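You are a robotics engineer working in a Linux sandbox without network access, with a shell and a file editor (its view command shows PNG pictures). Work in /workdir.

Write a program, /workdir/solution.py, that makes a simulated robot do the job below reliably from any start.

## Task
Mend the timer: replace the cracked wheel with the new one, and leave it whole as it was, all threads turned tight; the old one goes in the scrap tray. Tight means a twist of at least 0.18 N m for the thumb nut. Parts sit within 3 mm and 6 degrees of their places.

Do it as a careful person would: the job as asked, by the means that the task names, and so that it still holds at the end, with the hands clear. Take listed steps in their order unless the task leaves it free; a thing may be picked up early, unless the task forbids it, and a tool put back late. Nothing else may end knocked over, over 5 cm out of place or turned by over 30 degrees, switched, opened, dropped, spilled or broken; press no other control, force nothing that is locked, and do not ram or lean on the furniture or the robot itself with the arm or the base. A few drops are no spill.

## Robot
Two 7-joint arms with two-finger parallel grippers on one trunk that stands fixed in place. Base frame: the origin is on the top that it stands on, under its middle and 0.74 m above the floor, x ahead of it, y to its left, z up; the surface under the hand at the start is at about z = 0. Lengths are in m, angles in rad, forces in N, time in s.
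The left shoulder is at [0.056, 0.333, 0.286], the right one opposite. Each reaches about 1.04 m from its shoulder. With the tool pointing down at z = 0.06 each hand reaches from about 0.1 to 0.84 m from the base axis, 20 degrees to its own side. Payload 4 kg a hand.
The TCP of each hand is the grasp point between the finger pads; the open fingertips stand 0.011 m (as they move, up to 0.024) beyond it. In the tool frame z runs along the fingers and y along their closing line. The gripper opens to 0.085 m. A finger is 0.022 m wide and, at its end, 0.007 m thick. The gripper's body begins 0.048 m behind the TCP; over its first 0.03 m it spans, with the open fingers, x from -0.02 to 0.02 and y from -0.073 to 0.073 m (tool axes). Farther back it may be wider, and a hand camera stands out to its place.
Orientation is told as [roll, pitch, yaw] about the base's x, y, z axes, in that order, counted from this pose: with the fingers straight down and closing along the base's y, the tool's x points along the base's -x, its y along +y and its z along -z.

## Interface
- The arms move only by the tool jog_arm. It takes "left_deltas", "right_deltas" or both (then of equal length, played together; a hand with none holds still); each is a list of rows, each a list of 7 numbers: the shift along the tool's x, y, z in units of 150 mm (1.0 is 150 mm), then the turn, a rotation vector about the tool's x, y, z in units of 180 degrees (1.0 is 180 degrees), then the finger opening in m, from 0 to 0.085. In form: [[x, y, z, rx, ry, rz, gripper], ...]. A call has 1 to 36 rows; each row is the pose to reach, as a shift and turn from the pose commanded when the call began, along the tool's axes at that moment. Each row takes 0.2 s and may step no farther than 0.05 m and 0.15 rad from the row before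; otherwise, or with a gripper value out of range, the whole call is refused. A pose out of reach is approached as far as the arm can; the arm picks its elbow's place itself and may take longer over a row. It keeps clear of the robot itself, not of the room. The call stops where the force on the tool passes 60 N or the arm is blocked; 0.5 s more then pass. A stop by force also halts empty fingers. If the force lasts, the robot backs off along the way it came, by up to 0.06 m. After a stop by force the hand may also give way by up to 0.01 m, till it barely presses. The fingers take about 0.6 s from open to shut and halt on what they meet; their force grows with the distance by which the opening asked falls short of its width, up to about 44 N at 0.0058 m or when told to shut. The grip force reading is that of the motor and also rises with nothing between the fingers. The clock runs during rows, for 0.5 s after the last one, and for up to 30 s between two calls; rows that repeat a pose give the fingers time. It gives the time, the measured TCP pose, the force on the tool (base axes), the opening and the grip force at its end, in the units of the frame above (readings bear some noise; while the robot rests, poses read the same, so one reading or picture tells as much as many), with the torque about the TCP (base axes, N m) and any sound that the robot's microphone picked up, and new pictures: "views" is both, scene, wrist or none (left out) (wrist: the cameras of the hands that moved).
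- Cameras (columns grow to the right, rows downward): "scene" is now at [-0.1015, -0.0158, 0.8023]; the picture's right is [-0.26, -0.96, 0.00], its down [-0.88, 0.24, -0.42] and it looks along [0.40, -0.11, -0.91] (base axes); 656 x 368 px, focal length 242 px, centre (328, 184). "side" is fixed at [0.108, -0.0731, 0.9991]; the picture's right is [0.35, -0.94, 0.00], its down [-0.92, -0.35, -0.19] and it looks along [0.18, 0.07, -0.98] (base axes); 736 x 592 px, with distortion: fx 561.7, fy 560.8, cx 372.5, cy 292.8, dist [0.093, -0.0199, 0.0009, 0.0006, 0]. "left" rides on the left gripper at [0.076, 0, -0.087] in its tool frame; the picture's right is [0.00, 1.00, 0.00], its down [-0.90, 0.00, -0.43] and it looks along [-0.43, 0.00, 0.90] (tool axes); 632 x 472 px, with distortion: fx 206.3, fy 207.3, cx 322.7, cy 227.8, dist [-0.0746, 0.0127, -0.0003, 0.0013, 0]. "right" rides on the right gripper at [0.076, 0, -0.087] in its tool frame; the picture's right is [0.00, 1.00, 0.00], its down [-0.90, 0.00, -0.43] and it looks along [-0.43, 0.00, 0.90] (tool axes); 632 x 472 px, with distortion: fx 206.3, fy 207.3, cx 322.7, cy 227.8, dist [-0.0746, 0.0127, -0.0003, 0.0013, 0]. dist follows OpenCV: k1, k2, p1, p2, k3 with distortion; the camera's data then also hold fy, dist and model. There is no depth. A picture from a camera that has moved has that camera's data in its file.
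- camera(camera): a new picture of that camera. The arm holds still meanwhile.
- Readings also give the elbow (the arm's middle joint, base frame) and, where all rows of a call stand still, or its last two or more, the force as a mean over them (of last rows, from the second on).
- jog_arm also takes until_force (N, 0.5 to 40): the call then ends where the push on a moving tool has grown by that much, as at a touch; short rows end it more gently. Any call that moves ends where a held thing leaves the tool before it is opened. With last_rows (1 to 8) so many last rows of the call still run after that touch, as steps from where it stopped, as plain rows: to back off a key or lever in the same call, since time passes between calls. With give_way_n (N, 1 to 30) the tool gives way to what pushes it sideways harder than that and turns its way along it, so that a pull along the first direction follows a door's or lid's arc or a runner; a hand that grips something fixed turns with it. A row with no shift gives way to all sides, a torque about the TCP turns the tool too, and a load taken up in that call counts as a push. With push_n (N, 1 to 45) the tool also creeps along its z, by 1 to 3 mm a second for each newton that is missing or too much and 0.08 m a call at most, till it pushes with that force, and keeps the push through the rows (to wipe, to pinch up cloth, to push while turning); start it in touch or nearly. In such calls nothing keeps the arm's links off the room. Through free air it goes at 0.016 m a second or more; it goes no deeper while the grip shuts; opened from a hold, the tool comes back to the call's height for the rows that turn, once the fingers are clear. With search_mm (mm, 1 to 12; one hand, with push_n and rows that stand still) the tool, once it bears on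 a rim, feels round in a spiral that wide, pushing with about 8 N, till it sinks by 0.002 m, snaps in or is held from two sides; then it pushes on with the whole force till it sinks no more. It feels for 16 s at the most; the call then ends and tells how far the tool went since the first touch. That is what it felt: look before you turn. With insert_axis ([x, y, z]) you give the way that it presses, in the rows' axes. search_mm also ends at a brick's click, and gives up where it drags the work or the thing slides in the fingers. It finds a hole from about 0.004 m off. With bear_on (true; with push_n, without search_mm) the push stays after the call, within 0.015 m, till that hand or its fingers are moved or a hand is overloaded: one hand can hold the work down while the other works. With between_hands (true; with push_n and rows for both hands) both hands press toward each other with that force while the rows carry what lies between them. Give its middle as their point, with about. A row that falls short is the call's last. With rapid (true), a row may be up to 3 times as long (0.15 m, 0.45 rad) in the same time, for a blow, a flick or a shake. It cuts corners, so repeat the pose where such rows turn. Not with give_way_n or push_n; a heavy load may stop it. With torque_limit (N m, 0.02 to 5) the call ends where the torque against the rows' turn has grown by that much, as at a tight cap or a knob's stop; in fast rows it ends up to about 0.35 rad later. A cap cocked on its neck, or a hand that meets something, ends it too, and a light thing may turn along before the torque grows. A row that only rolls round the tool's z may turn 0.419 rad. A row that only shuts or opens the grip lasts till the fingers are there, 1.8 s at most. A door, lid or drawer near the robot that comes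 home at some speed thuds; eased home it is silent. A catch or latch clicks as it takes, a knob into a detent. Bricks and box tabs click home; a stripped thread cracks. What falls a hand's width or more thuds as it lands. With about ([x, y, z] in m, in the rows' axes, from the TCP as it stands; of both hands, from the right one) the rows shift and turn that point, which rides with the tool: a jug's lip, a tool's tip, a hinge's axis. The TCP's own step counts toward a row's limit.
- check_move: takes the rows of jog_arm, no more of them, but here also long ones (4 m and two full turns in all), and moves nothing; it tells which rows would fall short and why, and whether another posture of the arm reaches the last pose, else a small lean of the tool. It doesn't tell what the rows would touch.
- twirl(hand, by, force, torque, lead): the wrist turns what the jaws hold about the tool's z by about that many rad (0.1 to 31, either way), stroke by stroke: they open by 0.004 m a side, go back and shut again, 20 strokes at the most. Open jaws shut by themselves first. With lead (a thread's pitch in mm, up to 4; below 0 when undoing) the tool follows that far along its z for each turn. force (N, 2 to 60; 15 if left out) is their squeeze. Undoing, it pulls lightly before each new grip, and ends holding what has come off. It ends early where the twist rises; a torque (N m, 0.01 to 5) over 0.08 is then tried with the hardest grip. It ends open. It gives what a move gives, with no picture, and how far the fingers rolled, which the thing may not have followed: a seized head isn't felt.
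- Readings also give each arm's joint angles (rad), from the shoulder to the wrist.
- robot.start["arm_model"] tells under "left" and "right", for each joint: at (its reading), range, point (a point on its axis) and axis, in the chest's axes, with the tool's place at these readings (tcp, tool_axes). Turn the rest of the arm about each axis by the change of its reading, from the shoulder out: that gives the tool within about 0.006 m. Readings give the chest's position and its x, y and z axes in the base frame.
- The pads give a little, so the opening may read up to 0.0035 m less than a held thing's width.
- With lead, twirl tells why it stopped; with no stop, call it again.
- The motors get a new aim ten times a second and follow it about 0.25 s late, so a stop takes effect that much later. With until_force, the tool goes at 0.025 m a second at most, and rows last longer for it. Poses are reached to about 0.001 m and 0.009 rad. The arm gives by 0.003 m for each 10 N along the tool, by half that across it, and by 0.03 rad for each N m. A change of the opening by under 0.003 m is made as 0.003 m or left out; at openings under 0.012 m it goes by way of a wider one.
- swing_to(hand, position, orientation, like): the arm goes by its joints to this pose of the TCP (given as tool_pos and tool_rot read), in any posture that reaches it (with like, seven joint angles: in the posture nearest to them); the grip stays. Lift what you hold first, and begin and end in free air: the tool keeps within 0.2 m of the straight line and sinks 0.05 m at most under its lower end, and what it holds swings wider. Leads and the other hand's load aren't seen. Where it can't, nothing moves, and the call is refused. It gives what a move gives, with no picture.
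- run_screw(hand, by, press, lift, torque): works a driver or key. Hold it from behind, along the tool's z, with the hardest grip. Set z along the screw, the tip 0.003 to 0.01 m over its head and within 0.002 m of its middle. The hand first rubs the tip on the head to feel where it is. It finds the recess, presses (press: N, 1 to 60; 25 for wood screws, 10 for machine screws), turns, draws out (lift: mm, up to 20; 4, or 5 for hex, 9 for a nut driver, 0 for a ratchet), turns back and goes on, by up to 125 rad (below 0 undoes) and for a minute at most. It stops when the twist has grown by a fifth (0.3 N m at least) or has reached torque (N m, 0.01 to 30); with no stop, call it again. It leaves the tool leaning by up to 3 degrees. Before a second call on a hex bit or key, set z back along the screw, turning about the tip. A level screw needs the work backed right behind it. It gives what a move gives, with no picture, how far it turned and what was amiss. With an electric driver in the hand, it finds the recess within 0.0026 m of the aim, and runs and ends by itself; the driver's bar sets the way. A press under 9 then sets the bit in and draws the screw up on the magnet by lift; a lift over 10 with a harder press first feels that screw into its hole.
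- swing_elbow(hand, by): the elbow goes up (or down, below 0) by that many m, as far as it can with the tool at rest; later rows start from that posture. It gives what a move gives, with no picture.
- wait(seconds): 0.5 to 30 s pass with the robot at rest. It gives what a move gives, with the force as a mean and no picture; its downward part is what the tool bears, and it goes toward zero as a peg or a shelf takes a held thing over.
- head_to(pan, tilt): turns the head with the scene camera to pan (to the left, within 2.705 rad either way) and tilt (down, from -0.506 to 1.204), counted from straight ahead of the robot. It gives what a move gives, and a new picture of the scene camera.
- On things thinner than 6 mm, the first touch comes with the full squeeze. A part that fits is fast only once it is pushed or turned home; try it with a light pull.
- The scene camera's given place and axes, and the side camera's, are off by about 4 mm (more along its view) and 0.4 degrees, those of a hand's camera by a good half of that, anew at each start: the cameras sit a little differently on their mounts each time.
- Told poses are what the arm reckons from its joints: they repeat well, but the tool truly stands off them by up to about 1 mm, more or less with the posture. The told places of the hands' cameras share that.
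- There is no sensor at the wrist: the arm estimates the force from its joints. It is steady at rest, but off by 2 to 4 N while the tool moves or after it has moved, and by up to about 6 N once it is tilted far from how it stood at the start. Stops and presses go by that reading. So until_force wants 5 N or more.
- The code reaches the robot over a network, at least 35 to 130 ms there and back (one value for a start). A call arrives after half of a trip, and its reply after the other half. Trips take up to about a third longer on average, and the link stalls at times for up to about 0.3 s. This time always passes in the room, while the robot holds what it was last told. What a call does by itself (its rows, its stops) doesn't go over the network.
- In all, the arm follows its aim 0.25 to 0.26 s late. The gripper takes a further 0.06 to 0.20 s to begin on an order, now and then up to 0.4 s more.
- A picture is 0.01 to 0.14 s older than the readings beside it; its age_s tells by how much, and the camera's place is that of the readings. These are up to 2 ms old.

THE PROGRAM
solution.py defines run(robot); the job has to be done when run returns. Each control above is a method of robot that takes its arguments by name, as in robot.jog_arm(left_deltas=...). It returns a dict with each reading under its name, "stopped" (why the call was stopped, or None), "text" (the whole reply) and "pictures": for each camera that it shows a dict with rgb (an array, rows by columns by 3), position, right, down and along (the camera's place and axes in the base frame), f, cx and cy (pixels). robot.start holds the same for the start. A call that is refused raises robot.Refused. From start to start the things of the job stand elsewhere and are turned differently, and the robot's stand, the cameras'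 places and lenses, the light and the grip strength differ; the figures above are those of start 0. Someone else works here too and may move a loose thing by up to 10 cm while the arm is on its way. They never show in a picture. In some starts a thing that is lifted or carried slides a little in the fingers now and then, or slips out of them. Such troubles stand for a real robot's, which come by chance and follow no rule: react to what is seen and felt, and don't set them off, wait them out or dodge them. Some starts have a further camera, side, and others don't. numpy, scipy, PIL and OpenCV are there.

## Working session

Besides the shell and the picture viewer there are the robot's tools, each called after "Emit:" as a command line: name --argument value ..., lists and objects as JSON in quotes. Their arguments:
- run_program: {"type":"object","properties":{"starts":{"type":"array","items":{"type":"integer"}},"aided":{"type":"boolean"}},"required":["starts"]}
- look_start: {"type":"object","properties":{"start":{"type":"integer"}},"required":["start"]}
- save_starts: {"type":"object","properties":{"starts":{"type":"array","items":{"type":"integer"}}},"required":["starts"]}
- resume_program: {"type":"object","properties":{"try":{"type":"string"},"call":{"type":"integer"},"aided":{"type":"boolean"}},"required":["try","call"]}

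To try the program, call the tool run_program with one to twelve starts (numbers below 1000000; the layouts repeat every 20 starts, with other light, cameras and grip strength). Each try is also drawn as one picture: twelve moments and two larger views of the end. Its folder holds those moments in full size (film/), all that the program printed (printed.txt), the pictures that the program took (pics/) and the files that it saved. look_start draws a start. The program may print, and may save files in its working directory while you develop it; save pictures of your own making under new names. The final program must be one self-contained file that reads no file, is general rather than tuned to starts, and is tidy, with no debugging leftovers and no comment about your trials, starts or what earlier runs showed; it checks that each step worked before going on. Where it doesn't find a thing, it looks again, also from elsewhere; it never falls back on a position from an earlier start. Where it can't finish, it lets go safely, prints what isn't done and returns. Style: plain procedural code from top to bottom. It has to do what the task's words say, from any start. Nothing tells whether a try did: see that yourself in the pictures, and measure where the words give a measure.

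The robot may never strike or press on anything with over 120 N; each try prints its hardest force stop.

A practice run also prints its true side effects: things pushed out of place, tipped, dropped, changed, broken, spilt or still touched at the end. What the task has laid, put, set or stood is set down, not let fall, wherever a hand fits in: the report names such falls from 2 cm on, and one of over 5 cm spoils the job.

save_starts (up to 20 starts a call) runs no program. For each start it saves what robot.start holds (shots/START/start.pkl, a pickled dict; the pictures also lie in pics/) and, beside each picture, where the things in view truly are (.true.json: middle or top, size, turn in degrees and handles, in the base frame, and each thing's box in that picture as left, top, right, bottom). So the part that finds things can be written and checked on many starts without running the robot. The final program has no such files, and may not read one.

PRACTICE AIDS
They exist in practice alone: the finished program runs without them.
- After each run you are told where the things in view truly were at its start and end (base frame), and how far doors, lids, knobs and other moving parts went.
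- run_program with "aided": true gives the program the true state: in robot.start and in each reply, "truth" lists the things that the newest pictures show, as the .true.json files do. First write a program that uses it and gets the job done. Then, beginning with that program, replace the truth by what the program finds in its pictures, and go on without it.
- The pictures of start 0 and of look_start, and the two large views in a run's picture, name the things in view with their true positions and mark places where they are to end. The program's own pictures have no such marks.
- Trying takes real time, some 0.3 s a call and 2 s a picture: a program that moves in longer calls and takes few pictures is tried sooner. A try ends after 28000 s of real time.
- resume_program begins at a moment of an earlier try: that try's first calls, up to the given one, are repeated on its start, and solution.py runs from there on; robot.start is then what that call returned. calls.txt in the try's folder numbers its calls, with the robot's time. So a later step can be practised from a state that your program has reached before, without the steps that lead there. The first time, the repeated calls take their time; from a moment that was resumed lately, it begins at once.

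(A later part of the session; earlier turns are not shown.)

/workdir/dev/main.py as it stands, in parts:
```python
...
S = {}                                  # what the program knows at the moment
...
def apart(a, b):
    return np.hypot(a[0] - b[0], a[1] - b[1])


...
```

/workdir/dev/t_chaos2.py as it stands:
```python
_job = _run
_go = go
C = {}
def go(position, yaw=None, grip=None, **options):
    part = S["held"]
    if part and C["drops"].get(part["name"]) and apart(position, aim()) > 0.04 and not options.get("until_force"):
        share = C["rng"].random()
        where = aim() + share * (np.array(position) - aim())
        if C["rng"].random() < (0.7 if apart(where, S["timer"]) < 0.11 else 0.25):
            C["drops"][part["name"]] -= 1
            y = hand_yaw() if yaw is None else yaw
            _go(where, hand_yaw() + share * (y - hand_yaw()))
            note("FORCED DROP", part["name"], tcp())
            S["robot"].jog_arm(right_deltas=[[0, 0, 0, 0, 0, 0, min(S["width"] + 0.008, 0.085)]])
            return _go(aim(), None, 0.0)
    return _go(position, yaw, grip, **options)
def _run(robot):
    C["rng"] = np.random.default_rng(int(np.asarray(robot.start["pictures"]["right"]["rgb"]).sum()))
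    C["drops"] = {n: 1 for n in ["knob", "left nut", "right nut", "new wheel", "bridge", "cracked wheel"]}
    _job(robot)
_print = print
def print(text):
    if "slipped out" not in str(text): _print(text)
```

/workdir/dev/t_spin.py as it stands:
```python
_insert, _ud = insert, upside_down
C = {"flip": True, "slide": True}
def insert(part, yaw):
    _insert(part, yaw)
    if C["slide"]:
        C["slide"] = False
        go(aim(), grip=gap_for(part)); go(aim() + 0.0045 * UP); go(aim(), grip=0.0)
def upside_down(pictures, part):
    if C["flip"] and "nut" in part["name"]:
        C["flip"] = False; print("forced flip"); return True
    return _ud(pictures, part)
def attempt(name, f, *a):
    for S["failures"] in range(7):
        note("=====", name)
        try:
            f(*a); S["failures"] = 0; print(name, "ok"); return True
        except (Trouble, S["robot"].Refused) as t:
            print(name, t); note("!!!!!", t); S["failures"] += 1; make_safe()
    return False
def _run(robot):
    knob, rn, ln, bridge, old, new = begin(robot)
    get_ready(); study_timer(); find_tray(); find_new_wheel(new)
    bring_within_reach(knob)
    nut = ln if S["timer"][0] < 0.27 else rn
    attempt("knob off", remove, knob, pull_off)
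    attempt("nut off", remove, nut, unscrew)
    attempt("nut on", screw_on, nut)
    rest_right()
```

Emit:
run_program --starts '[62,65,71,72,73,74,76,77]' --aided true

```text
start 62: the program ran to its end; ended at 0 s after 0 calls; force stops 0; side effects: none; picture: runs/025_start62/film.png
truly, at the start (base frame, m): timer bridge middle [0.29, 0.1, 0.05], turned -90.0 degrees; new wheel middle [0.275, -0.1, 0.007], turned -89.0 degrees; timer gear middle [0.29, 0.053, 0.037], turned -90.0 degrees; thumb nut middle [0.29, 0.18, 0.061], turned -90.0 degrees; thumb nut middle [0.29, 0.02, 0.061], turned -90.0 degrees; winding knob middle [0.29, 0.1, 0.066], turned -90.0 degrees; cracked wheel middle [0.29, 0.1, 0.037], turned -90.0 degrees; meter scrap top [0.32, -0.23, 0.004], turned -90.0 degrees; leaflet middle [0.552, 0.04, 0.133], turned -102.0 degrees; scrap tray middle [0.32, -0.23, 0.015], turned -90.0 degrees; token timer chassis middle [0.29, 0.1, 0.034], turned -90.0 degrees
truly, at the end (base frame, m): timer bridge middle [0.29, 0.1, 0.05], turned -90.0 degrees; new wheel middle [0.275, -0.1, 0.007], turned -89.0 degrees; timer gear middle [0.29, 0.053, 0.037], turned -90.0 degrees; thumb nut middle [0.29, 0.18, 0.061], turned -90.0 degrees; thumb nut middle [0.29, 0.02, 0.061], turned -90.0 degrees; winding knob middle [0.29, 0.1, 0.066], turned -90.0 degrees; cracked wheel middle [0.29, 0.1, 0.037], turned -90.0 degrees; meter scrap top [0.32, -0.23, 0.004], turned -90.0 degrees; leaflet middle [0.552, 0.04, 0.133], turned -102.0 degrees; scrap tray middle [0.32, -0.23, 0.015], turned -90.0 degrees; token timer chassis middle [0.29, 0.1, 0.034], turned -90.0 degrees
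Traceback (most recent call last):
  File "solution.py", line 1508, in run
    try: _run(Spy(robot))
         ~~~~^^^^^^^^^^^^
  File "solution.py", line 1529, in _run
    _job(robot)
    ~~~~^^^^^^^
  File "solution.py", line 1460, in run
    note("=====", name)  #D
    ~~~~^^^^^^^^^^^^^^^
  File "solution.py", line 1482, in note
    with open("log.txt", "a") as f: print("   ", *a, file=f)
                                    ~~~~~^^^^^^^^^^^^^^^^^^^
TypeError: print() got an unexpected keyword argument 'file'

start 65: the program ran to its end; ended at 0 s after 0 calls; force stops 0; side effects: none; picture: runs/025_start65/film.png
truly, at the start (base frame, m): timer bridge middle [0.24, 0.05, 0.05], turned -90.0 degrees; ratchet gear middle [0.24, 0.095, 0.037], turned -90.0 degrees; new wheel middle [0.111, -0.076, 0.007], turned 106.0 degrees; timer gear middle [0.24, 0.003, 0.037], turned -90.0 degrees; thumb nut middle [0.24, 0.13, 0.061], turned -90.0 degrees; thumb nut middle [0.24, -0.03, 0.061], turned -90.0 degrees; winding knob middle [0.24, 0.05, 0.066], turned -90.0 degrees; cracked wheel middle [0.24, 0.05, 0.037], turned -90.0 degrees; meter scrap top [0.324, -0.177, 0.004], turned -155.0 degrees; leaflet middle [0.558, 0.026, 0.133], turned -83.0 degrees; scrap tray middle [0.324, -0.177, 0.015], turned -155.0 degrees; porch mug middle [0.6, -0.5, 0.048], turned 50.0 degrees; token timer chassis middle [0.24, 0.05, 0.034], turned -90.0 degrees; repairs book middle [0.6, 0.57, 0.007], turned -10.0 degrees
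truly, at the end (base frame, m): timer bridge middle [0.24, 0.05, 0.05], turned -90.0 degrees; ratchet gear middle [0.24, 0.095, 0.037], turned -90.0 degrees; new wheel middle [0.111, -0.076, 0.007], turned 106.0 degrees; timer gear middle [0.24, 0.003, 0.037], turned -90.0 degrees; thumb nut middle [0.24, 0.13, 0.061], turned -90.0 degrees; thumb nut middle [0.24, -0.03, 0.061], turned -90.0 degrees; winding knob middle [0.24, 0.05, 0.066], turned -90.0 degrees; cracked wheel middle [0.24, 0.05, 0.037], turned -90.0 degrees; meter scrap top [0.324, -0.177, 0.004], turned -155.0 degrees; leaflet middle [0.558, 0.026, 0.133], turned -83.0 degrees; scrap tray middle [0.324, -0.177, 0.015], turned -155.0 degrees; porch mug middle [0.6, -0.5, 0.048], turned 50.0 degrees; token timer chassis middle [0.24, 0.05, 0.034], turned -90.0 degrees; repairs book middle [0.6, 0.57, 0.007], turned -10.0 degrees
Traceback (most recent call last):
  File "solution.py", line 1508, in run
    try: _run(Spy(robot))
         ~~~~^^^^^^^^^^^^
  File "solution.py", line 1529, in _run
    _job(robot)
    ~~~~^^^^^^^
  File "solution.py", line 1460, in run
    note("=====", name)  #D
    ~~~~^^^^^^^^^^^^^^^
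  File "solution.py", line 1482, in note
    with open("log.txt", "a") as f: print("   ", *a, file=f)
                                    ~~~~~^^^^^^^^^^^^^^^^^^^
TypeError: print() got an unexpected keyword argument 'file'

start 71: the program ran to its end; ended at 0 s after 0 calls; force stops 0; side effects: none; picture: runs/025_start71/film.png
truly, at the start (base frame, m): timer bridge middle [0.29, 0.15, 0.05], turned -90.0 degrees; ratchet gear middle [0.29, 0.195, 0.037], turned -90.0 degrees; new wheel middle [0.28, -0.012, 0.007], turned -61.0 degrees; timer gear middle [0.29, 0.103, 0.037], turned -90.0 degrees; thumb nut middle [0.29, 0.23, 0.061], turned -90.0 degrees; thumb nut middle [0.29, 0.07, 0.061], turned -90.0 degrees; winding knob middle [0.29, 0.15, 0.066], turned -90.0 degrees; cracked wheel middle [0.29, 0.15, 0.037], turned -90.0 degrees; meter scrap top [0.32, -0.18, 0.004], turned -90.0 degrees; leaflet middle [0.551, 0.211, 0.133], turned -102.0 degrees; scrap tray middle [0.32, -0.18, 0.015], turned -90.0 degrees; token timer chassis middle [0.29, 0.15, 0.034], turned -90.0 degrees; repairs book middle [0.65, 0.67, 0.007], turned -10.0 degrees
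truly, at the end (base frame, m): timer bridge middle [0.29, 0.15, 0.05], turned -90.0 degrees; ratchet gear middle [0.29, 0.195, 0.037], turned -90.0 degrees; new wheel middle [0.28, -0.012, 0.007], turned -61.0 degrees; timer gear middle [0.29, 0.103, 0.037], turned -90.0 degrees; thumb nut middle [0.29, 0.23, 0.061], turned -90.0 degrees; thumb nut middle [0.29, 0.07, 0.061], turned -90.0 degrees; winding knob middle [0.29, 0.15, 0.066], turned -90.0 degrees; cracked wheel middle [0.29, 0.15, 0.037], turned -90.0 degrees; meter scrap top [0.32, -0.18, 0.004], turned -90.0 degrees; leaflet middle [0.551, 0.211, 0.133], turned -102.0 degrees; scrap tray middle [0.32, -0.18, 0.015], turned -90.0 degrees; token timer chassis middle [0.29, 0.15, 0.034], turned -90.0 degrees; repairs book middle [0.65, 0.67, 0.007], turned -10.0 degrees
Traceback (most recent call last):
  File "solution.py", line 1508, in run
    try: _run(Spy(robot))
         ~~~~^^^^^^^^^^^^
  File "solution.py", line 1529, in _run
    _job(robot)
    ~~~~^^^^^^^
  File "solution.py", line 1460, in run
    note("=====", name)  #D
    ~~~~^^^^^^^^^^^^^^^
  File "solution.py", line 1482, in note
    with open("log.txt", "a") as f: print("   ", *a, file=f)
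                                    ~~~~~^^^^^^^^^^^^^^^^^^^
TypeError: print() got an unexpected keyword argument 'file'

start 72: the program ran to its end; ended at 0 s after 0 calls; force stops 0; side effects: none; picture: runs/025_start72/film.png
truly, at the start (base frame, m): timer bridge middle [0.24, 0.05, 0.05], turned -90.0 degrees; ratchet gear middle [0.24, 0.095, 0.037], turned -90.0 degrees; new wheel middle [0.376, 0.038, 0.007], turned 94.0 degrees; timer gear middle [0.24, 0.003, 0.037], turned -90.0 degrees; thumb nut middle [0.24, 0.13, 0.061], turned -90.0 degrees; thumb nut middle [0.24, -0.03, 0.061], turned -90.0 degrees; winding knob middle [0.24, 0.05, 0.066], turned -90.0 degrees; cracked wheel middle [0.24, 0.05, 0.037], turned -90.0 degrees; meter scrap top [0.177, -0.137, 0.004], turned 179.0 degrees; leaflet middle [0.525, 0.079, 0.133], turned -89.0 degrees; token timer chassis middle [0.24, 0.05, 0.034], turned -90.0 degrees; scrap tray middle [0.177, -0.137, 0.015], turned 179.0 degrees
truly, at the end (base frame, m): timer bridge middle [0.24, 0.05, 0.05], turned -90.0 degrees; ratchet gear middle [0.24, 0.095, 0.037], turned -90.0 degrees; new wheel middle [0.376, 0.038, 0.007], turned 94.0 degrees; timer gear middle [0.24, 0.003, 0.037], turned -90.0 degrees; thumb nut middle [0.24, 0.13, 0.061], turned -90.0 degrees; thumb nut middle [0.24, -0.03, 0.061], turned -90.0 degrees; winding knob middle [0.24, 0.05, 0.066], turned -90.0 degrees; cracked wheel middle [0.24, 0.05, 0.037], turned -90.0 degrees; meter scrap top [0.177, -0.137, 0.004], turned 179.0 degrees; leaflet middle [0.525, 0.079, 0.133], turned -89.0 degrees; token timer chassis middle [0.24, 0.05, 0.034], turned -90.0 degrees; scrap tray middle [0.177, -0.137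, 0.015], turned 179.0 degrees
Traceback (most recent call last):
  File "solution.py", line 1508, in run
    try: _run(Spy(robot))
         ~~~~^^^^^^^^^^^^
  File "solution.py", line 1529, in _run
    _job(robot)
    ~~~~^^^^^^^
  File "solution.py", line 1460, in run
    note("=====", name)  #D
    ~~~~^^^^^^^^^^^^^^^
  File "solution.py", line 1482, in note
    with open("log.txt", "a") as f: print("   ", *a, file=f)
                                    ~~~~~^^^^^^^^^^^^^^^^^^^
TypeError: print() got an unexpected keyword argument 'file'

start 73: the program ran to its end; ended at 0 s after 0 calls; force stops 0; side effects: none; picture: runs/025_start73/film.png
truly, at the start (base frame, m): timer bridge middle [0.24, 0.15, 0.05], turned -90.0 degrees; ratchet gear middle [0.24, 0.195, 0.037], turned -90.0 degrees; new wheel middle [0.275, -0.056, 0.007], turned 73.0 degrees; timer gear middle [0.24, 0.103, 0.037], turned -90.0 degrees; thumb nut middle [0.24, 0.23, 0.061], turned -90.0 degrees; thumb nut middle [0.24, 0.07, 0.061], turned -90.0 degrees; winding knob middle [0.24, 0.15, 0.066], turned -90.0 degrees; cracked wheel middle [0.24, 0.15, 0.037], turned -90.0 degrees; meter scrap top [0.27, -0.18, 0.004], turned -90.0 degrees; leaflet middle [0.51, 0.068, 0.133], turned -99.0 degrees; scrap tray middle [0.27, -0.18, 0.015], turned -90.0 degrees; token timer chassis middle [0.24, 0.15, 0.034], turned -90.0 degrees
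truly, at the end (base frame, m): timer bridge middle [0.24, 0.15, 0.05], turned -90.0 degrees; ratchet gear middle [0.24, 0.195, 0.037], turned -90.0 degrees; new wheel middle [0.275, -0.056, 0.007], turned 73.0 degrees; timer gear middle [0.24, 0.103, 0.037], turned -90.0 degrees; thumb nut middle [0.24, 0.23, 0.061], turned -90.0 degrees; thumb nut middle [0.24, 0.07, 0.061], turned -90.0 degrees; winding knob middle [0.24, 0.15, 0.066], turned -90.0 degrees; cracked wheel middle [0.24, 0.15, 0.037], turned -90.0 degrees; meter scrap top [0.27, -0.18, 0.004], turned -90.0 degrees; leaflet middle [0.51, 0.068, 0.133], turned -99.0 degrees; scrap tray middle [0.27, -0.18, 0.015], turned -90.0 degrees; token timer chassis middle [0.24, 0.15, 0.034], turned -90.0 degrees
Traceback (most recent call last):
  File "solution.py", line 1508, in run
    try: _run(Spy(robot))
         ~~~~^^^^^^^^^^^^
  File "solution.py", line 1529, in _run
    _job(robot)
    ~~~~^^^^^^^
  File "solution.py", line 1460, in run
    note("=====", name)  #D
    ~~~~^^^^^^^^^^^^^^^
  File "solution.py", line 1482, in note
    with open("log.txt", "a") as f: print("   ", *a, file=f)
                                    ~~~~~^^^^^^^^^^^^^^^^^^^
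TypeError: print() got an unexpected keyword argument 'file'

start 74: the program ran to its end; ended at 0 s after 0 calls; force stops 0; side effects: none; picture: runs/025_start74/film.png
truly, at the start (base frame, m): timer bridge middle [0.29, 0.1, 0.05], turned -90.0 degrees; new wheel middle [0.327, -0.085, 0.007], turned 128.0 degrees; timer gear middle [0.29, 0.053, 0.037], turned -90.0 degrees; thumb nut middle [0.29, 0.18, 0.061], turned -90.0 degrees; thumb nut middle [0.29, 0.02, 0.061], turned -90.0 degrees; winding knob middle [0.29, 0.1, 0.066], turned -90.0 degrees; cracked wheel middle [0.29, 0.1, 0.037], turned -90.0 degrees; meter scrap top [0.32, -0.23, 0.004], turned -90.0 degrees; leaflet middle [0.533, 0.026, 0.133], turned -91.0 degrees; scrap tray middle [0.32, -0.23, 0.015], turned -90.0 degrees; token timer chassis middle [0.29, 0.1, 0.034], turned -90.0 degrees
truly, at the end (base frame, m): timer bridge middle [0.29, 0.1, 0.05], turned -90.0 degrees; new wheel middle [0.327, -0.085, 0.007], turned 128.0 degrees; timer gear middle [0.29, 0.053, 0.037], turned -90.0 degrees; thumb nut middle [0.29, 0.18, 0.061], turned -90.0 degrees; thumb nut middle [0.29, 0.02, 0.061], turned -90.0 degrees; winding knob middle [0.29, 0.1, 0.066], turned -90.0 degrees; cracked wheel middle [0.29, 0.1, 0.037], turned -90.0 degrees; meter scrap top [0.32, -0.23, 0.004], turned -90.0 degrees; leaflet middle [0.533, 0.026, 0.133], turned -91.0 degrees; scrap tray middle [0.32, -0.23, 0.015], turned -90.0 degrees; token timer chassis middle [0.29, 0.1, 0.034], turned -90.0 degrees
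Traceback (most recent call last):
  File "solution.py", line 1508, in run
    try: _run(Spy(robot))
         ~~~~^^^^^^^^^^^^
  File "solution.py", line 1529, in _run
    _job(robot)
    ~~~~^^^^^^^
  File "solution.py", line 1460, in run
    note("=====", name)  #D
    ~~~~^^^^^^^^^^^^^^^
  File "solution.py", line 1482, in note
    with open("log.txt", "a") as f: print("   ", *a, file=f)
                                    ~~~~~^^^^^^^^^^^^^^^^^^^
TypeError: print() got an unexpected keyword argument 'file'

start 76: the program ran to its end; ended at 0 s after 0 calls; force stops 0; side effects: none; picture: runs/025_start76/film.png
truly, at the start (base frame, m): timer bridge middle [0.19, 0.1, 0.05], turned -90.0 degrees; ratchet gear middle [0.19, 0.145, 0.037], turned -90.0 degrees; new wheel middle [0.257, -0.088, 0.007], turned 93.0 degrees; timer gear middle [0.19, 0.053, 0.037], turned -90.0 degrees; thumb nut middle [0.19, 0.18, 0.061], turned -90.0 degrees; thumb nut middle [0.19, 0.02, 0.061], turned -90.0 degrees; winding knob middle [0.19, 0.1, 0.066], turned -90.0 degrees; cracked wheel middle [0.19, 0.1, 0.037], turned -90.0 degrees; meter scrap top [0.13, -0.142, 0.004], turned -149.0 degrees; leaflet middle [0.447, 0.069, 0.133], turned -105.0 degrees; token timer chassis middle [0.19, 0.1, 0.034], turned -90.0 degrees; scrap tray middle [0.13, -0.142, 0.015], turned -149.0 degrees; repairs book middle [0.55, 0.62, 0.007], turned -10.0 degrees
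truly, at the end (base frame, m): timer bridge middle [0.19, 0.1, 0.05], turned -90.0 degrees; ratchet gear middle [0.19, 0.145, 0.037], turned -90.0 degrees; new wheel middle [0.257, -0.088, 0.007], turned 93.0 degrees; timer gear middle [0.19, 0.053, 0.037], turned -90.0 degrees; thumb nut middle [0.19, 0.18, 0.061], turned -90.0 degrees; thumb nut middle [0.19, 0.02, 0.061], turned -90.0 degrees; winding knob middle [0.19, 0.1, 0.066], turned -90.0 degrees; cracked wheel middle [0.19, 0.1, 0.037], turned -90.0 degrees; meter scrap top [0.13, -0.142, 0.004], turned -149.0 degrees; leaflet middle [0.447, 0.069, 0.133], turned -105.0 degrees; token timer chassis middle [0.19, 0.1, 0.034], turned -90.0 degrees; scrap tray middle [0.13, -0.142, 0.015], turned -149.0 degrees; repairs book middle [0.55, 0.62, 0.007], turned -10.0 degrees
Traceback (most recent call last):
  File "solution.py", line 1508, in run
    try: _run(Spy(robot))
         ~~~~^^^^^^^^^^^^
  File "solution.py", line 1529, in _run
    _job(robot)
    ~~~~^^^^^^^
  File "solution.py", line 1460, in run
    note("=====", name)  #D
    ~~~~^^^^^^^^^^^^^^^
  File "solution.py", line 1482, in note
    with open("log.txt", "a") as f: print("   ", *a, file=f)
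                                    ~~~~~^^^^^^^^^^^^^^^^^^^
TypeError: print() got an unexpected keyword argument 'file'

start 77: the program ran to its end; ended at 0 s after 0 calls; force stops 0; side effects: none; picture: runs/025_start77/film.png
truly, at the start (base frame, m): timer bridge middle [0.29, 0.1, 0.05], turned -90.0 degrees; ratchet gear middle [0.29, 0.145, 0.037], turned -90.0 degrees; new wheel middle [0.356, -0.103, 0.007], turned 35.0 degrees; timer gear middle [0.29, 0.053, 0.037], turned -90.0 degrees; thumb nut middle [0.29, 0.18, 0.061], turned -90.0 degrees; thumb nut middle [0.29, 0.02, 0.061], turned -90.0 degrees; winding knob middle [0.29, 0.1, 0.066], turned -90.0 degrees; cracked wheel middle [0.29, 0.1, 0.037], turned -90.0 degrees; meter scrap top [0.32, -0.23, 0.004], turned -90.0 degrees; leaflet middle [0.608, 0.028, 0.133], turned -74.0 degrees; scrap tray middle [0.32, -0.23, 0.015], turned -90.0 degrees; token timer chassis middle [0.29, 0.1, 0.034], turned -90.0 degrees
truly, at the end (base frame, m): timer bridge middle [0.29, 0.1, 0.05], turned -90.0 degrees; ratchet gear middle [0.29, 0.145, 0.037], turned -90.0 degrees; new wheel middle [0.356, -0.103, 0.007], turned 35.0 degrees; timer gear middle [0.29, 0.053, 0.037], turned -90.0 degrees; thumb nut middle [0.29, 0.18, 0.061], turned -90.0 degrees; thumb nut middle [0.29, 0.02, 0.061], turned -90.0 degrees; winding knob middle [0.29, 0.1, 0.066], turned -90.0 degrees; cracked wheel middle [0.29, 0.1, 0.037], turned -90.0 degrees; meter scrap top [0.32, -0.23, 0.004], turned -90.0 degrees; leaflet middle [0.608, 0.028, 0.133], turned -74.0 degrees; scrap tray middle [0.32, -0.23, 0.015], turned -90.0 degrees; token timer chassis middle [0.29, 0.1, 0.034], turned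 -90.0 degrees
Traceback (most recent call last):
  File "solution.py", line 1508, in run
    try: _run(Spy(robot))
         ~~~~^^^^^^^^^^^^
  File "solution.py", line 1529, in _run
    _job(robot)
    ~~~~^^^^^^^
  File "solution.py", line 1460, in run
    note("=====", name)  #D
    ~~~~^^^^^^^^^^^^^^^
  File "solution.py", line 1482, in note
    with open("log.txt", "a") as f: print("   ", *a, file=f)
                                    ~~~~~^^^^^^^^^^^^^^^^^^^
TypeError: print() got an unexpected keyword argument 'file'
```

```bash
cd /workdir && sed -i 's/def print(text):/def print(*text, **more):/; s/if "slipped out" not in str(text): _print(text)/if more or "slipped out" not in str(text): _print(*text, **more)/' dev/t_chaos2.py && sed -i 's/0.0045 \* UP/0.0065 * UP/' dev/t_spin.py && grep -h "lowered" runs/024_start5[57]/log.txt; dev/build dev/t_spin.py
```

```text
    lowered left nut [ 0.1422  0.4486 -0.2   ]
    lowered left nut [-0.352  0.183  5.8  ]
    lowered right nut [ 0.1325  0.0502 10.6   ]
    lowered right nut [-0.2522 -0.6873  6.3   ]
1537 solution.py
```

Emit:
run_program --starts '[55]' --aided true

```text
start 55: the program ran to its end; ended at 464 s after 218 calls; force stops 0; side effects: none; picture: runs/026_start55/film.png
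truly, at the start (base frame, m): timer bridge middle [0.19, 0.2, 0.05], turned -90.0 degrees; ratchet gear middle [0.19, 0.245, 0.037], turned -90.0 degrees; new wheel middle [0.251, 0.011, 0.007], turned 48.0 degrees; timer gear middle [0.19, 0.153, 0.037], turned -90.0 degrees; thumb nut middle [0.19, 0.28, 0.061], turned -90.0 degrees; thumb nut middle [0.19, 0.12, 0.061], turned -90.0 degrees; winding knob middle [0.19, 0.2, 0.066], turned -90.0 degrees; cracked wheel middle [0.19, 0.2, 0.037], turned -90.0 degrees; meter scrap top [0.22, -0.13, 0.004], turned -90.0 degrees; leaflet middle [0.462, 0.081, 0.133], turned -92.0 degrees; scrap tray middle [0.22, -0.13, 0.015], turned -90.0 degrees; token timer chassis middle [0.19, 0.2, 0.034], turned -90.0 degrees; repairs book middle [0.55, 0.72, 0.007], turned -10.0 degrees
truly, at the end (base frame, m): timer bridge middle [0.218, 0.188, 0.05], turned -89.0 degrees; ratchet gear middle [0.217, 0.233, 0.037], turned -89.0 degrees; new wheel middle [0.251, 0.011, 0.007], turned 48.0 degrees; timer gear middle [0.219, 0.141, 0.037], turned -89.0 degrees; thumb nut middle [0.217, 0.268, 0.061], turned -175.0 degrees; thumb nut middle [0.22, 0.108, 0.061], turned -89.0 degrees; winding knob middle [0.161, 0.02, 0.011], turned -145.0 degrees; cracked wheel middle [0.218, 0.188, 0.037], turned -89.0 degrees; meter scrap top [0.22, -0.13, 0.004], turned -90.0 degrees; leaflet middle [0.462, 0.081, 0.133], turned -92.0 degrees; porch mug middle [0.55, -0.35, 0.048], turned 50.0 degrees; scrap tray middle [0.22, -0.13, 0.015], turned -90.0 degrees; repairs book middle [0.55, 0.72, 0.007], turned -10.0 degrees
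knob off ok
nut off ok
forced flip
nut on the left nut slipped out of the fingers
nut on ok
```

```bash
cd /workdir && python - <<'E'
s=open('dev/t_spin.py').read()
s=s.replace('''    if C["flip"] and "nut" in part["name"]:
        C["flip"] = False; print("forced flip"); return True
''','''    if C["slide"] and "nut" in part["name"]:
        t = min((t for t in S["now"]["truth"] if t["name"] == "thumb nut"), key=lambda t: apart(t["centre"], part["at"]))
        if t["tilt"] < 90: print("forced flip"); return True
''')
open('dev/t_spin.py','w').write(s)
E
dev/build dev/t_spin.py
```

```text
1538 solution.py
```

Emit:
run_program --starts '[40,43]' --aided true

```text
start 40: the program ran to its end; ended at 393 s after 190 calls; force stops 0; side effects: none; picture: runs/027_start40/film.png
truly, at the start (base frame, m): timer bridge middle [0.24, 0.1, 0.05], turned -90.0 degrees; ratchet gear middle [0.24, 0.145, 0.037], turned -90.0 degrees; new wheel middle [0.372, -0.067, 0.007], turned 174.0 degrees; timer gear middle [0.24, 0.053, 0.037], turned -90.0 degrees; thumb nut middle [0.24, 0.18, 0.061], turned -90.0 degrees; thumb nut middle [0.24, 0.02, 0.061], turned -90.0 degrees; winding knob middle [0.24, 0.1, 0.066], turned -90.0 degrees; cracked wheel middle [0.24, 0.1, 0.037], turned -90.0 degrees; meter scrap top [0.27, -0.23, 0.004], turned -90.0 degrees; leaflet middle [0.586, 0.009, 0.133], turned -87.0 degrees; scrap tray middle [0.27, -0.23, 0.015], turned -90.0 degrees; token timer chassis middle [0.24, 0.1, 0.034], turned -90.0 degrees
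truly, at the end (base frame, m): 
knob off ok
nut off ok
forced flip
nut on the fingers did not close on the left nut
Traceback (most recent call last):
  File "solution.py", line 1508, in run
    try: _run(Spy(robot))
         ~~~~^^^^^^^^^^^^
  File "solution.py", line 1537, in _run
    attempt("nut on", screw_on, nut)
    ~~~~~~~^^^^^^^^^^^^^^^^^^^^^^^^^
  File "solution.py", line 1526, in attempt
    f(*a); S["failures"] = 0; print(name, "ok"); return True
    ~^^^^
  File "solution.py", line 1322, in screw_on
    if nut["at"] is not None and fetch(nut):
                                 ~~~~~^^^^^
  File "solution.py", line 1039, in fetch
    lies = locate(part)
  File "solution.py", line 931, in locate
    return "upside down" if upside_down(pictures, part) else "flat" if at[2] < 0.003 else "awkwardly"
                            ~~~~~~~~~~~^^^^^^^^^^^^^^^^
  File "solution.py", line 1519, in upside_down
    t = min((t for t in S["now"]["truth"] if t["name"] == "thumb nut"), key=lambda t: apart(t["centre"], part["at"]))
ValueError: min() iterable argument is empty

start 43: the program ran to its end; ended at 360 s after 174 calls; force stops 0; side effects: none; picture: runs/027_start43/film.png
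truly, at the start (base frame, m): timer bridge middle [0.29, 0.1, 0.05], turned -90.0 degrees; ratchet gear middle [0.29, 0.145, 0.037], turned -90.0 degrees; new wheel middle [0.202, -0.06, 0.007], turned 115.0 degrees; timer gear middle [0.29, 0.053, 0.037], turned -90.0 degrees; thumb nut middle [0.29, 0.18, 0.061], turned -90.0 degrees; thumb nut middle [0.29, 0.02, 0.061], turned -90.0 degrees; winding knob middle [0.29, 0.1, 0.066], turned -90.0 degrees; cracked wheel middle [0.29, 0.1, 0.037], turned -90.0 degrees; meter scrap top [0.32, -0.23, 0.004], turned -90.0 degrees; leaflet middle [0.558, 0.199, 0.133], turned -80.0 degrees; scrap tray middle [0.32, -0.23, 0.015], turned -90.0 degrees; repairs book middle [0.65, 0.62, 0.007], turned -10.0 degrees; token timer chassis middle [0.29, 0.1, 0.034], turned -90.0 degrees
truly, at the end (base frame, m): 
knob off ok
nut off ok
forced flip
Traceback (most recent call last):
  File "solution.py", line 1508, in run
    try: _run(Spy(robot))
         ~~~~^^^^^^^^^^^^
  File "solution.py", line 1537, in _run
    attempt("nut on", screw_on, nut)
    ~~~~~~~^^^^^^^^^^^^^^^^^^^^^^^^^
  File "solution.py", line 1526, in attempt
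    f(*a); S["failures"] = 0; print(name, "ok"); return True
    ~^^^^
  File "solution.py", line 1322, in screw_on
    if nut["at"] is not None and fetch(nut):
                                 ~~~~~^^^^^
  File "solution.py", line 1039, in fetch
    lies = locate(part)
  File "solution.py", line 931, in locate
    return "upside down" if upside_down(pictures, part) else "flat" if at[2] < 0.003 else "awkwardly"
                            ~~~~~~~~~~~^^^^^^^^^^^^^^^^
  File "solution.py", line 1519, in upside_down
    t = min((t for t in S["now"]["truth"] if t["name"] == "thumb nut"), key=lambda t: apart(t["centre"], part["at"]))
ValueError: min() iterable argument is empty
```

```bash
cd /workdir && grep -c twir runs/027_start4[03]/log.txt; grep -h "lowered\|searched" runs/027_start4[03]/log.txt; for r in 40 43; do grep "TRUE thumb" runs/027_start$r/log.txt | tail -2; done
```

```text
runs/027_start40/log.txt:0
runs/027_start43/log.txt:0
        TRUE thumb nut ([0.42, -0.246, 0.007], -98.0, 180)
        TRUE thumb nut ([0.24, 0.02, 0.061], -90.0, 0)
        TRUE thumb nut ([0.29, 0.179, 0.061], -90.0, 0)
        TRUE thumb nut ([0.396, -0.06, 0.015], -90.0, 146)
```

```bash
cd /workdir && ls dev && cat dev/build && cat dev/t_spin.py && cat dev/t_chaos2.py && wc -l dev/main.py && ls runs | tail -20
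```

```text
build
cal.pkl
clear.py
ctx
ds.py
e1.py
e10.py
e11.py
e2.py
e3.py
e4.py
e5.py
e6.py
e7.py
e8.py
e9.py
final_v1.py
harness.py
kin.py
lg
lib0.py
main.py
main_v1.py
main_v2.py
main_v3.py
main_v4.py
mont.py
t_chaos.py
t_chaos2.py
t_flip.py
t_spin.py
t_stuck.py
t_tight.py
#!/bin/bash
cd /workdir
if [ "$1" = final ]; then grep -v '#D$' dev/main.py > solution.py; else cat dev/main.py dev/harness.py $1 > solution.py; fi
python -m py_compile solution.py && wc -l solution.py
_insert, _ud = insert, upside_down
C = {"flip": True, "slide": True}
def insert(part, yaw):
    _insert(part, yaw)
    if C["slide"]:
        C["slide"] = False
        go(aim(), grip=gap_for(part)); go(aim() + 0.0065 * UP); go(aim(), grip=0.0)
def upside_down(pictures, part):
    if C["slide"] and "nut" in part["name"]:
        t = min((t for t in S["now"]["truth"] if t["name"] == "thumb nut"), key=lambda t: apart(t["centre"], part["at"]))
        if t["tilt"] < 90: print("forced flip"); return True
    return _ud(pictures, part)
def attempt(name, f, *a):
    for S["failures"] in range(7):
        note("=====", name)
        try:
            f(*a); S["failures"] = 0; print(name, "ok"); return True
        except (Trouble, S["robot"].Refused) as t:
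            print(name, t); note("!!!!!", t); S["failures"] += 1; make_safe()
    return False
def _run(robot):
    knob, rn, ln, bridge, old, new = begin(robot)
    get_ready(); study_timer(); find_tray(); find_new_wheel(new)
    bring_within_reach(knob)
    nut = ln if S["timer"][0] < 0.27 else rn
    attempt("knob off", remove, knob, pull_off)
    attempt("nut off", remove, nut, unscrew)
    attempt("nut on", screw_on, nut)
    rest_right()
_job = _run
_go = go
C = {}
def go(position, yaw=None, grip=None, **options):
    part = S["held"]
    if part and C["drops"].get(part["name"]) and apart(position, aim()) > 0.04 and not options.get("until_force"):
        share = C["rng"].random()
        where = aim() + share * (np.array(position) - aim())
        if C["rng"].random() < (0.7 if apart(where, S["timer"]) < 0.11 else 0.25):
            C["drops"][part["name"]] -= 1
            y = hand_yaw() if yaw is None else yaw
            _go(where, hand_yaw() + share * (y - hand_yaw()))
            note("FORCED DROP", part["name"], tcp())
            S["robot"].jog_arm(right_deltas=[[0, 0, 0, 0, 0, 0, min(S["width"] + 0.008, 0.085)]])
            return _go(aim(), None, 0.0)
    return _go(position, yaw, grip, **options)
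def _run(robot):
    C["rng"] = np.random.default_rng(int(np.asarray(robot.start["pictures"]["right"]["rgb"]).sum()))
    C["drops"] = {n: 1 for n in ["knob", "left nut", "right nut", "new wheel", "bridge", "cracked wheel"]}
    _job(robot)
_print = print
def print(*text, **more):
    if more or "slipped out" not in str(text): _print(*text, **more)
1476 dev/main.py
022_start50
022_start52
022_start54
022_start55
022_start56
022_start57
023_start57
024_start55
024_start57
025_start62
025_start65
025_start71
025_start72
025_start73
025_start74
025_start76
025_start77
026_start55
027_start40
027_start43
```

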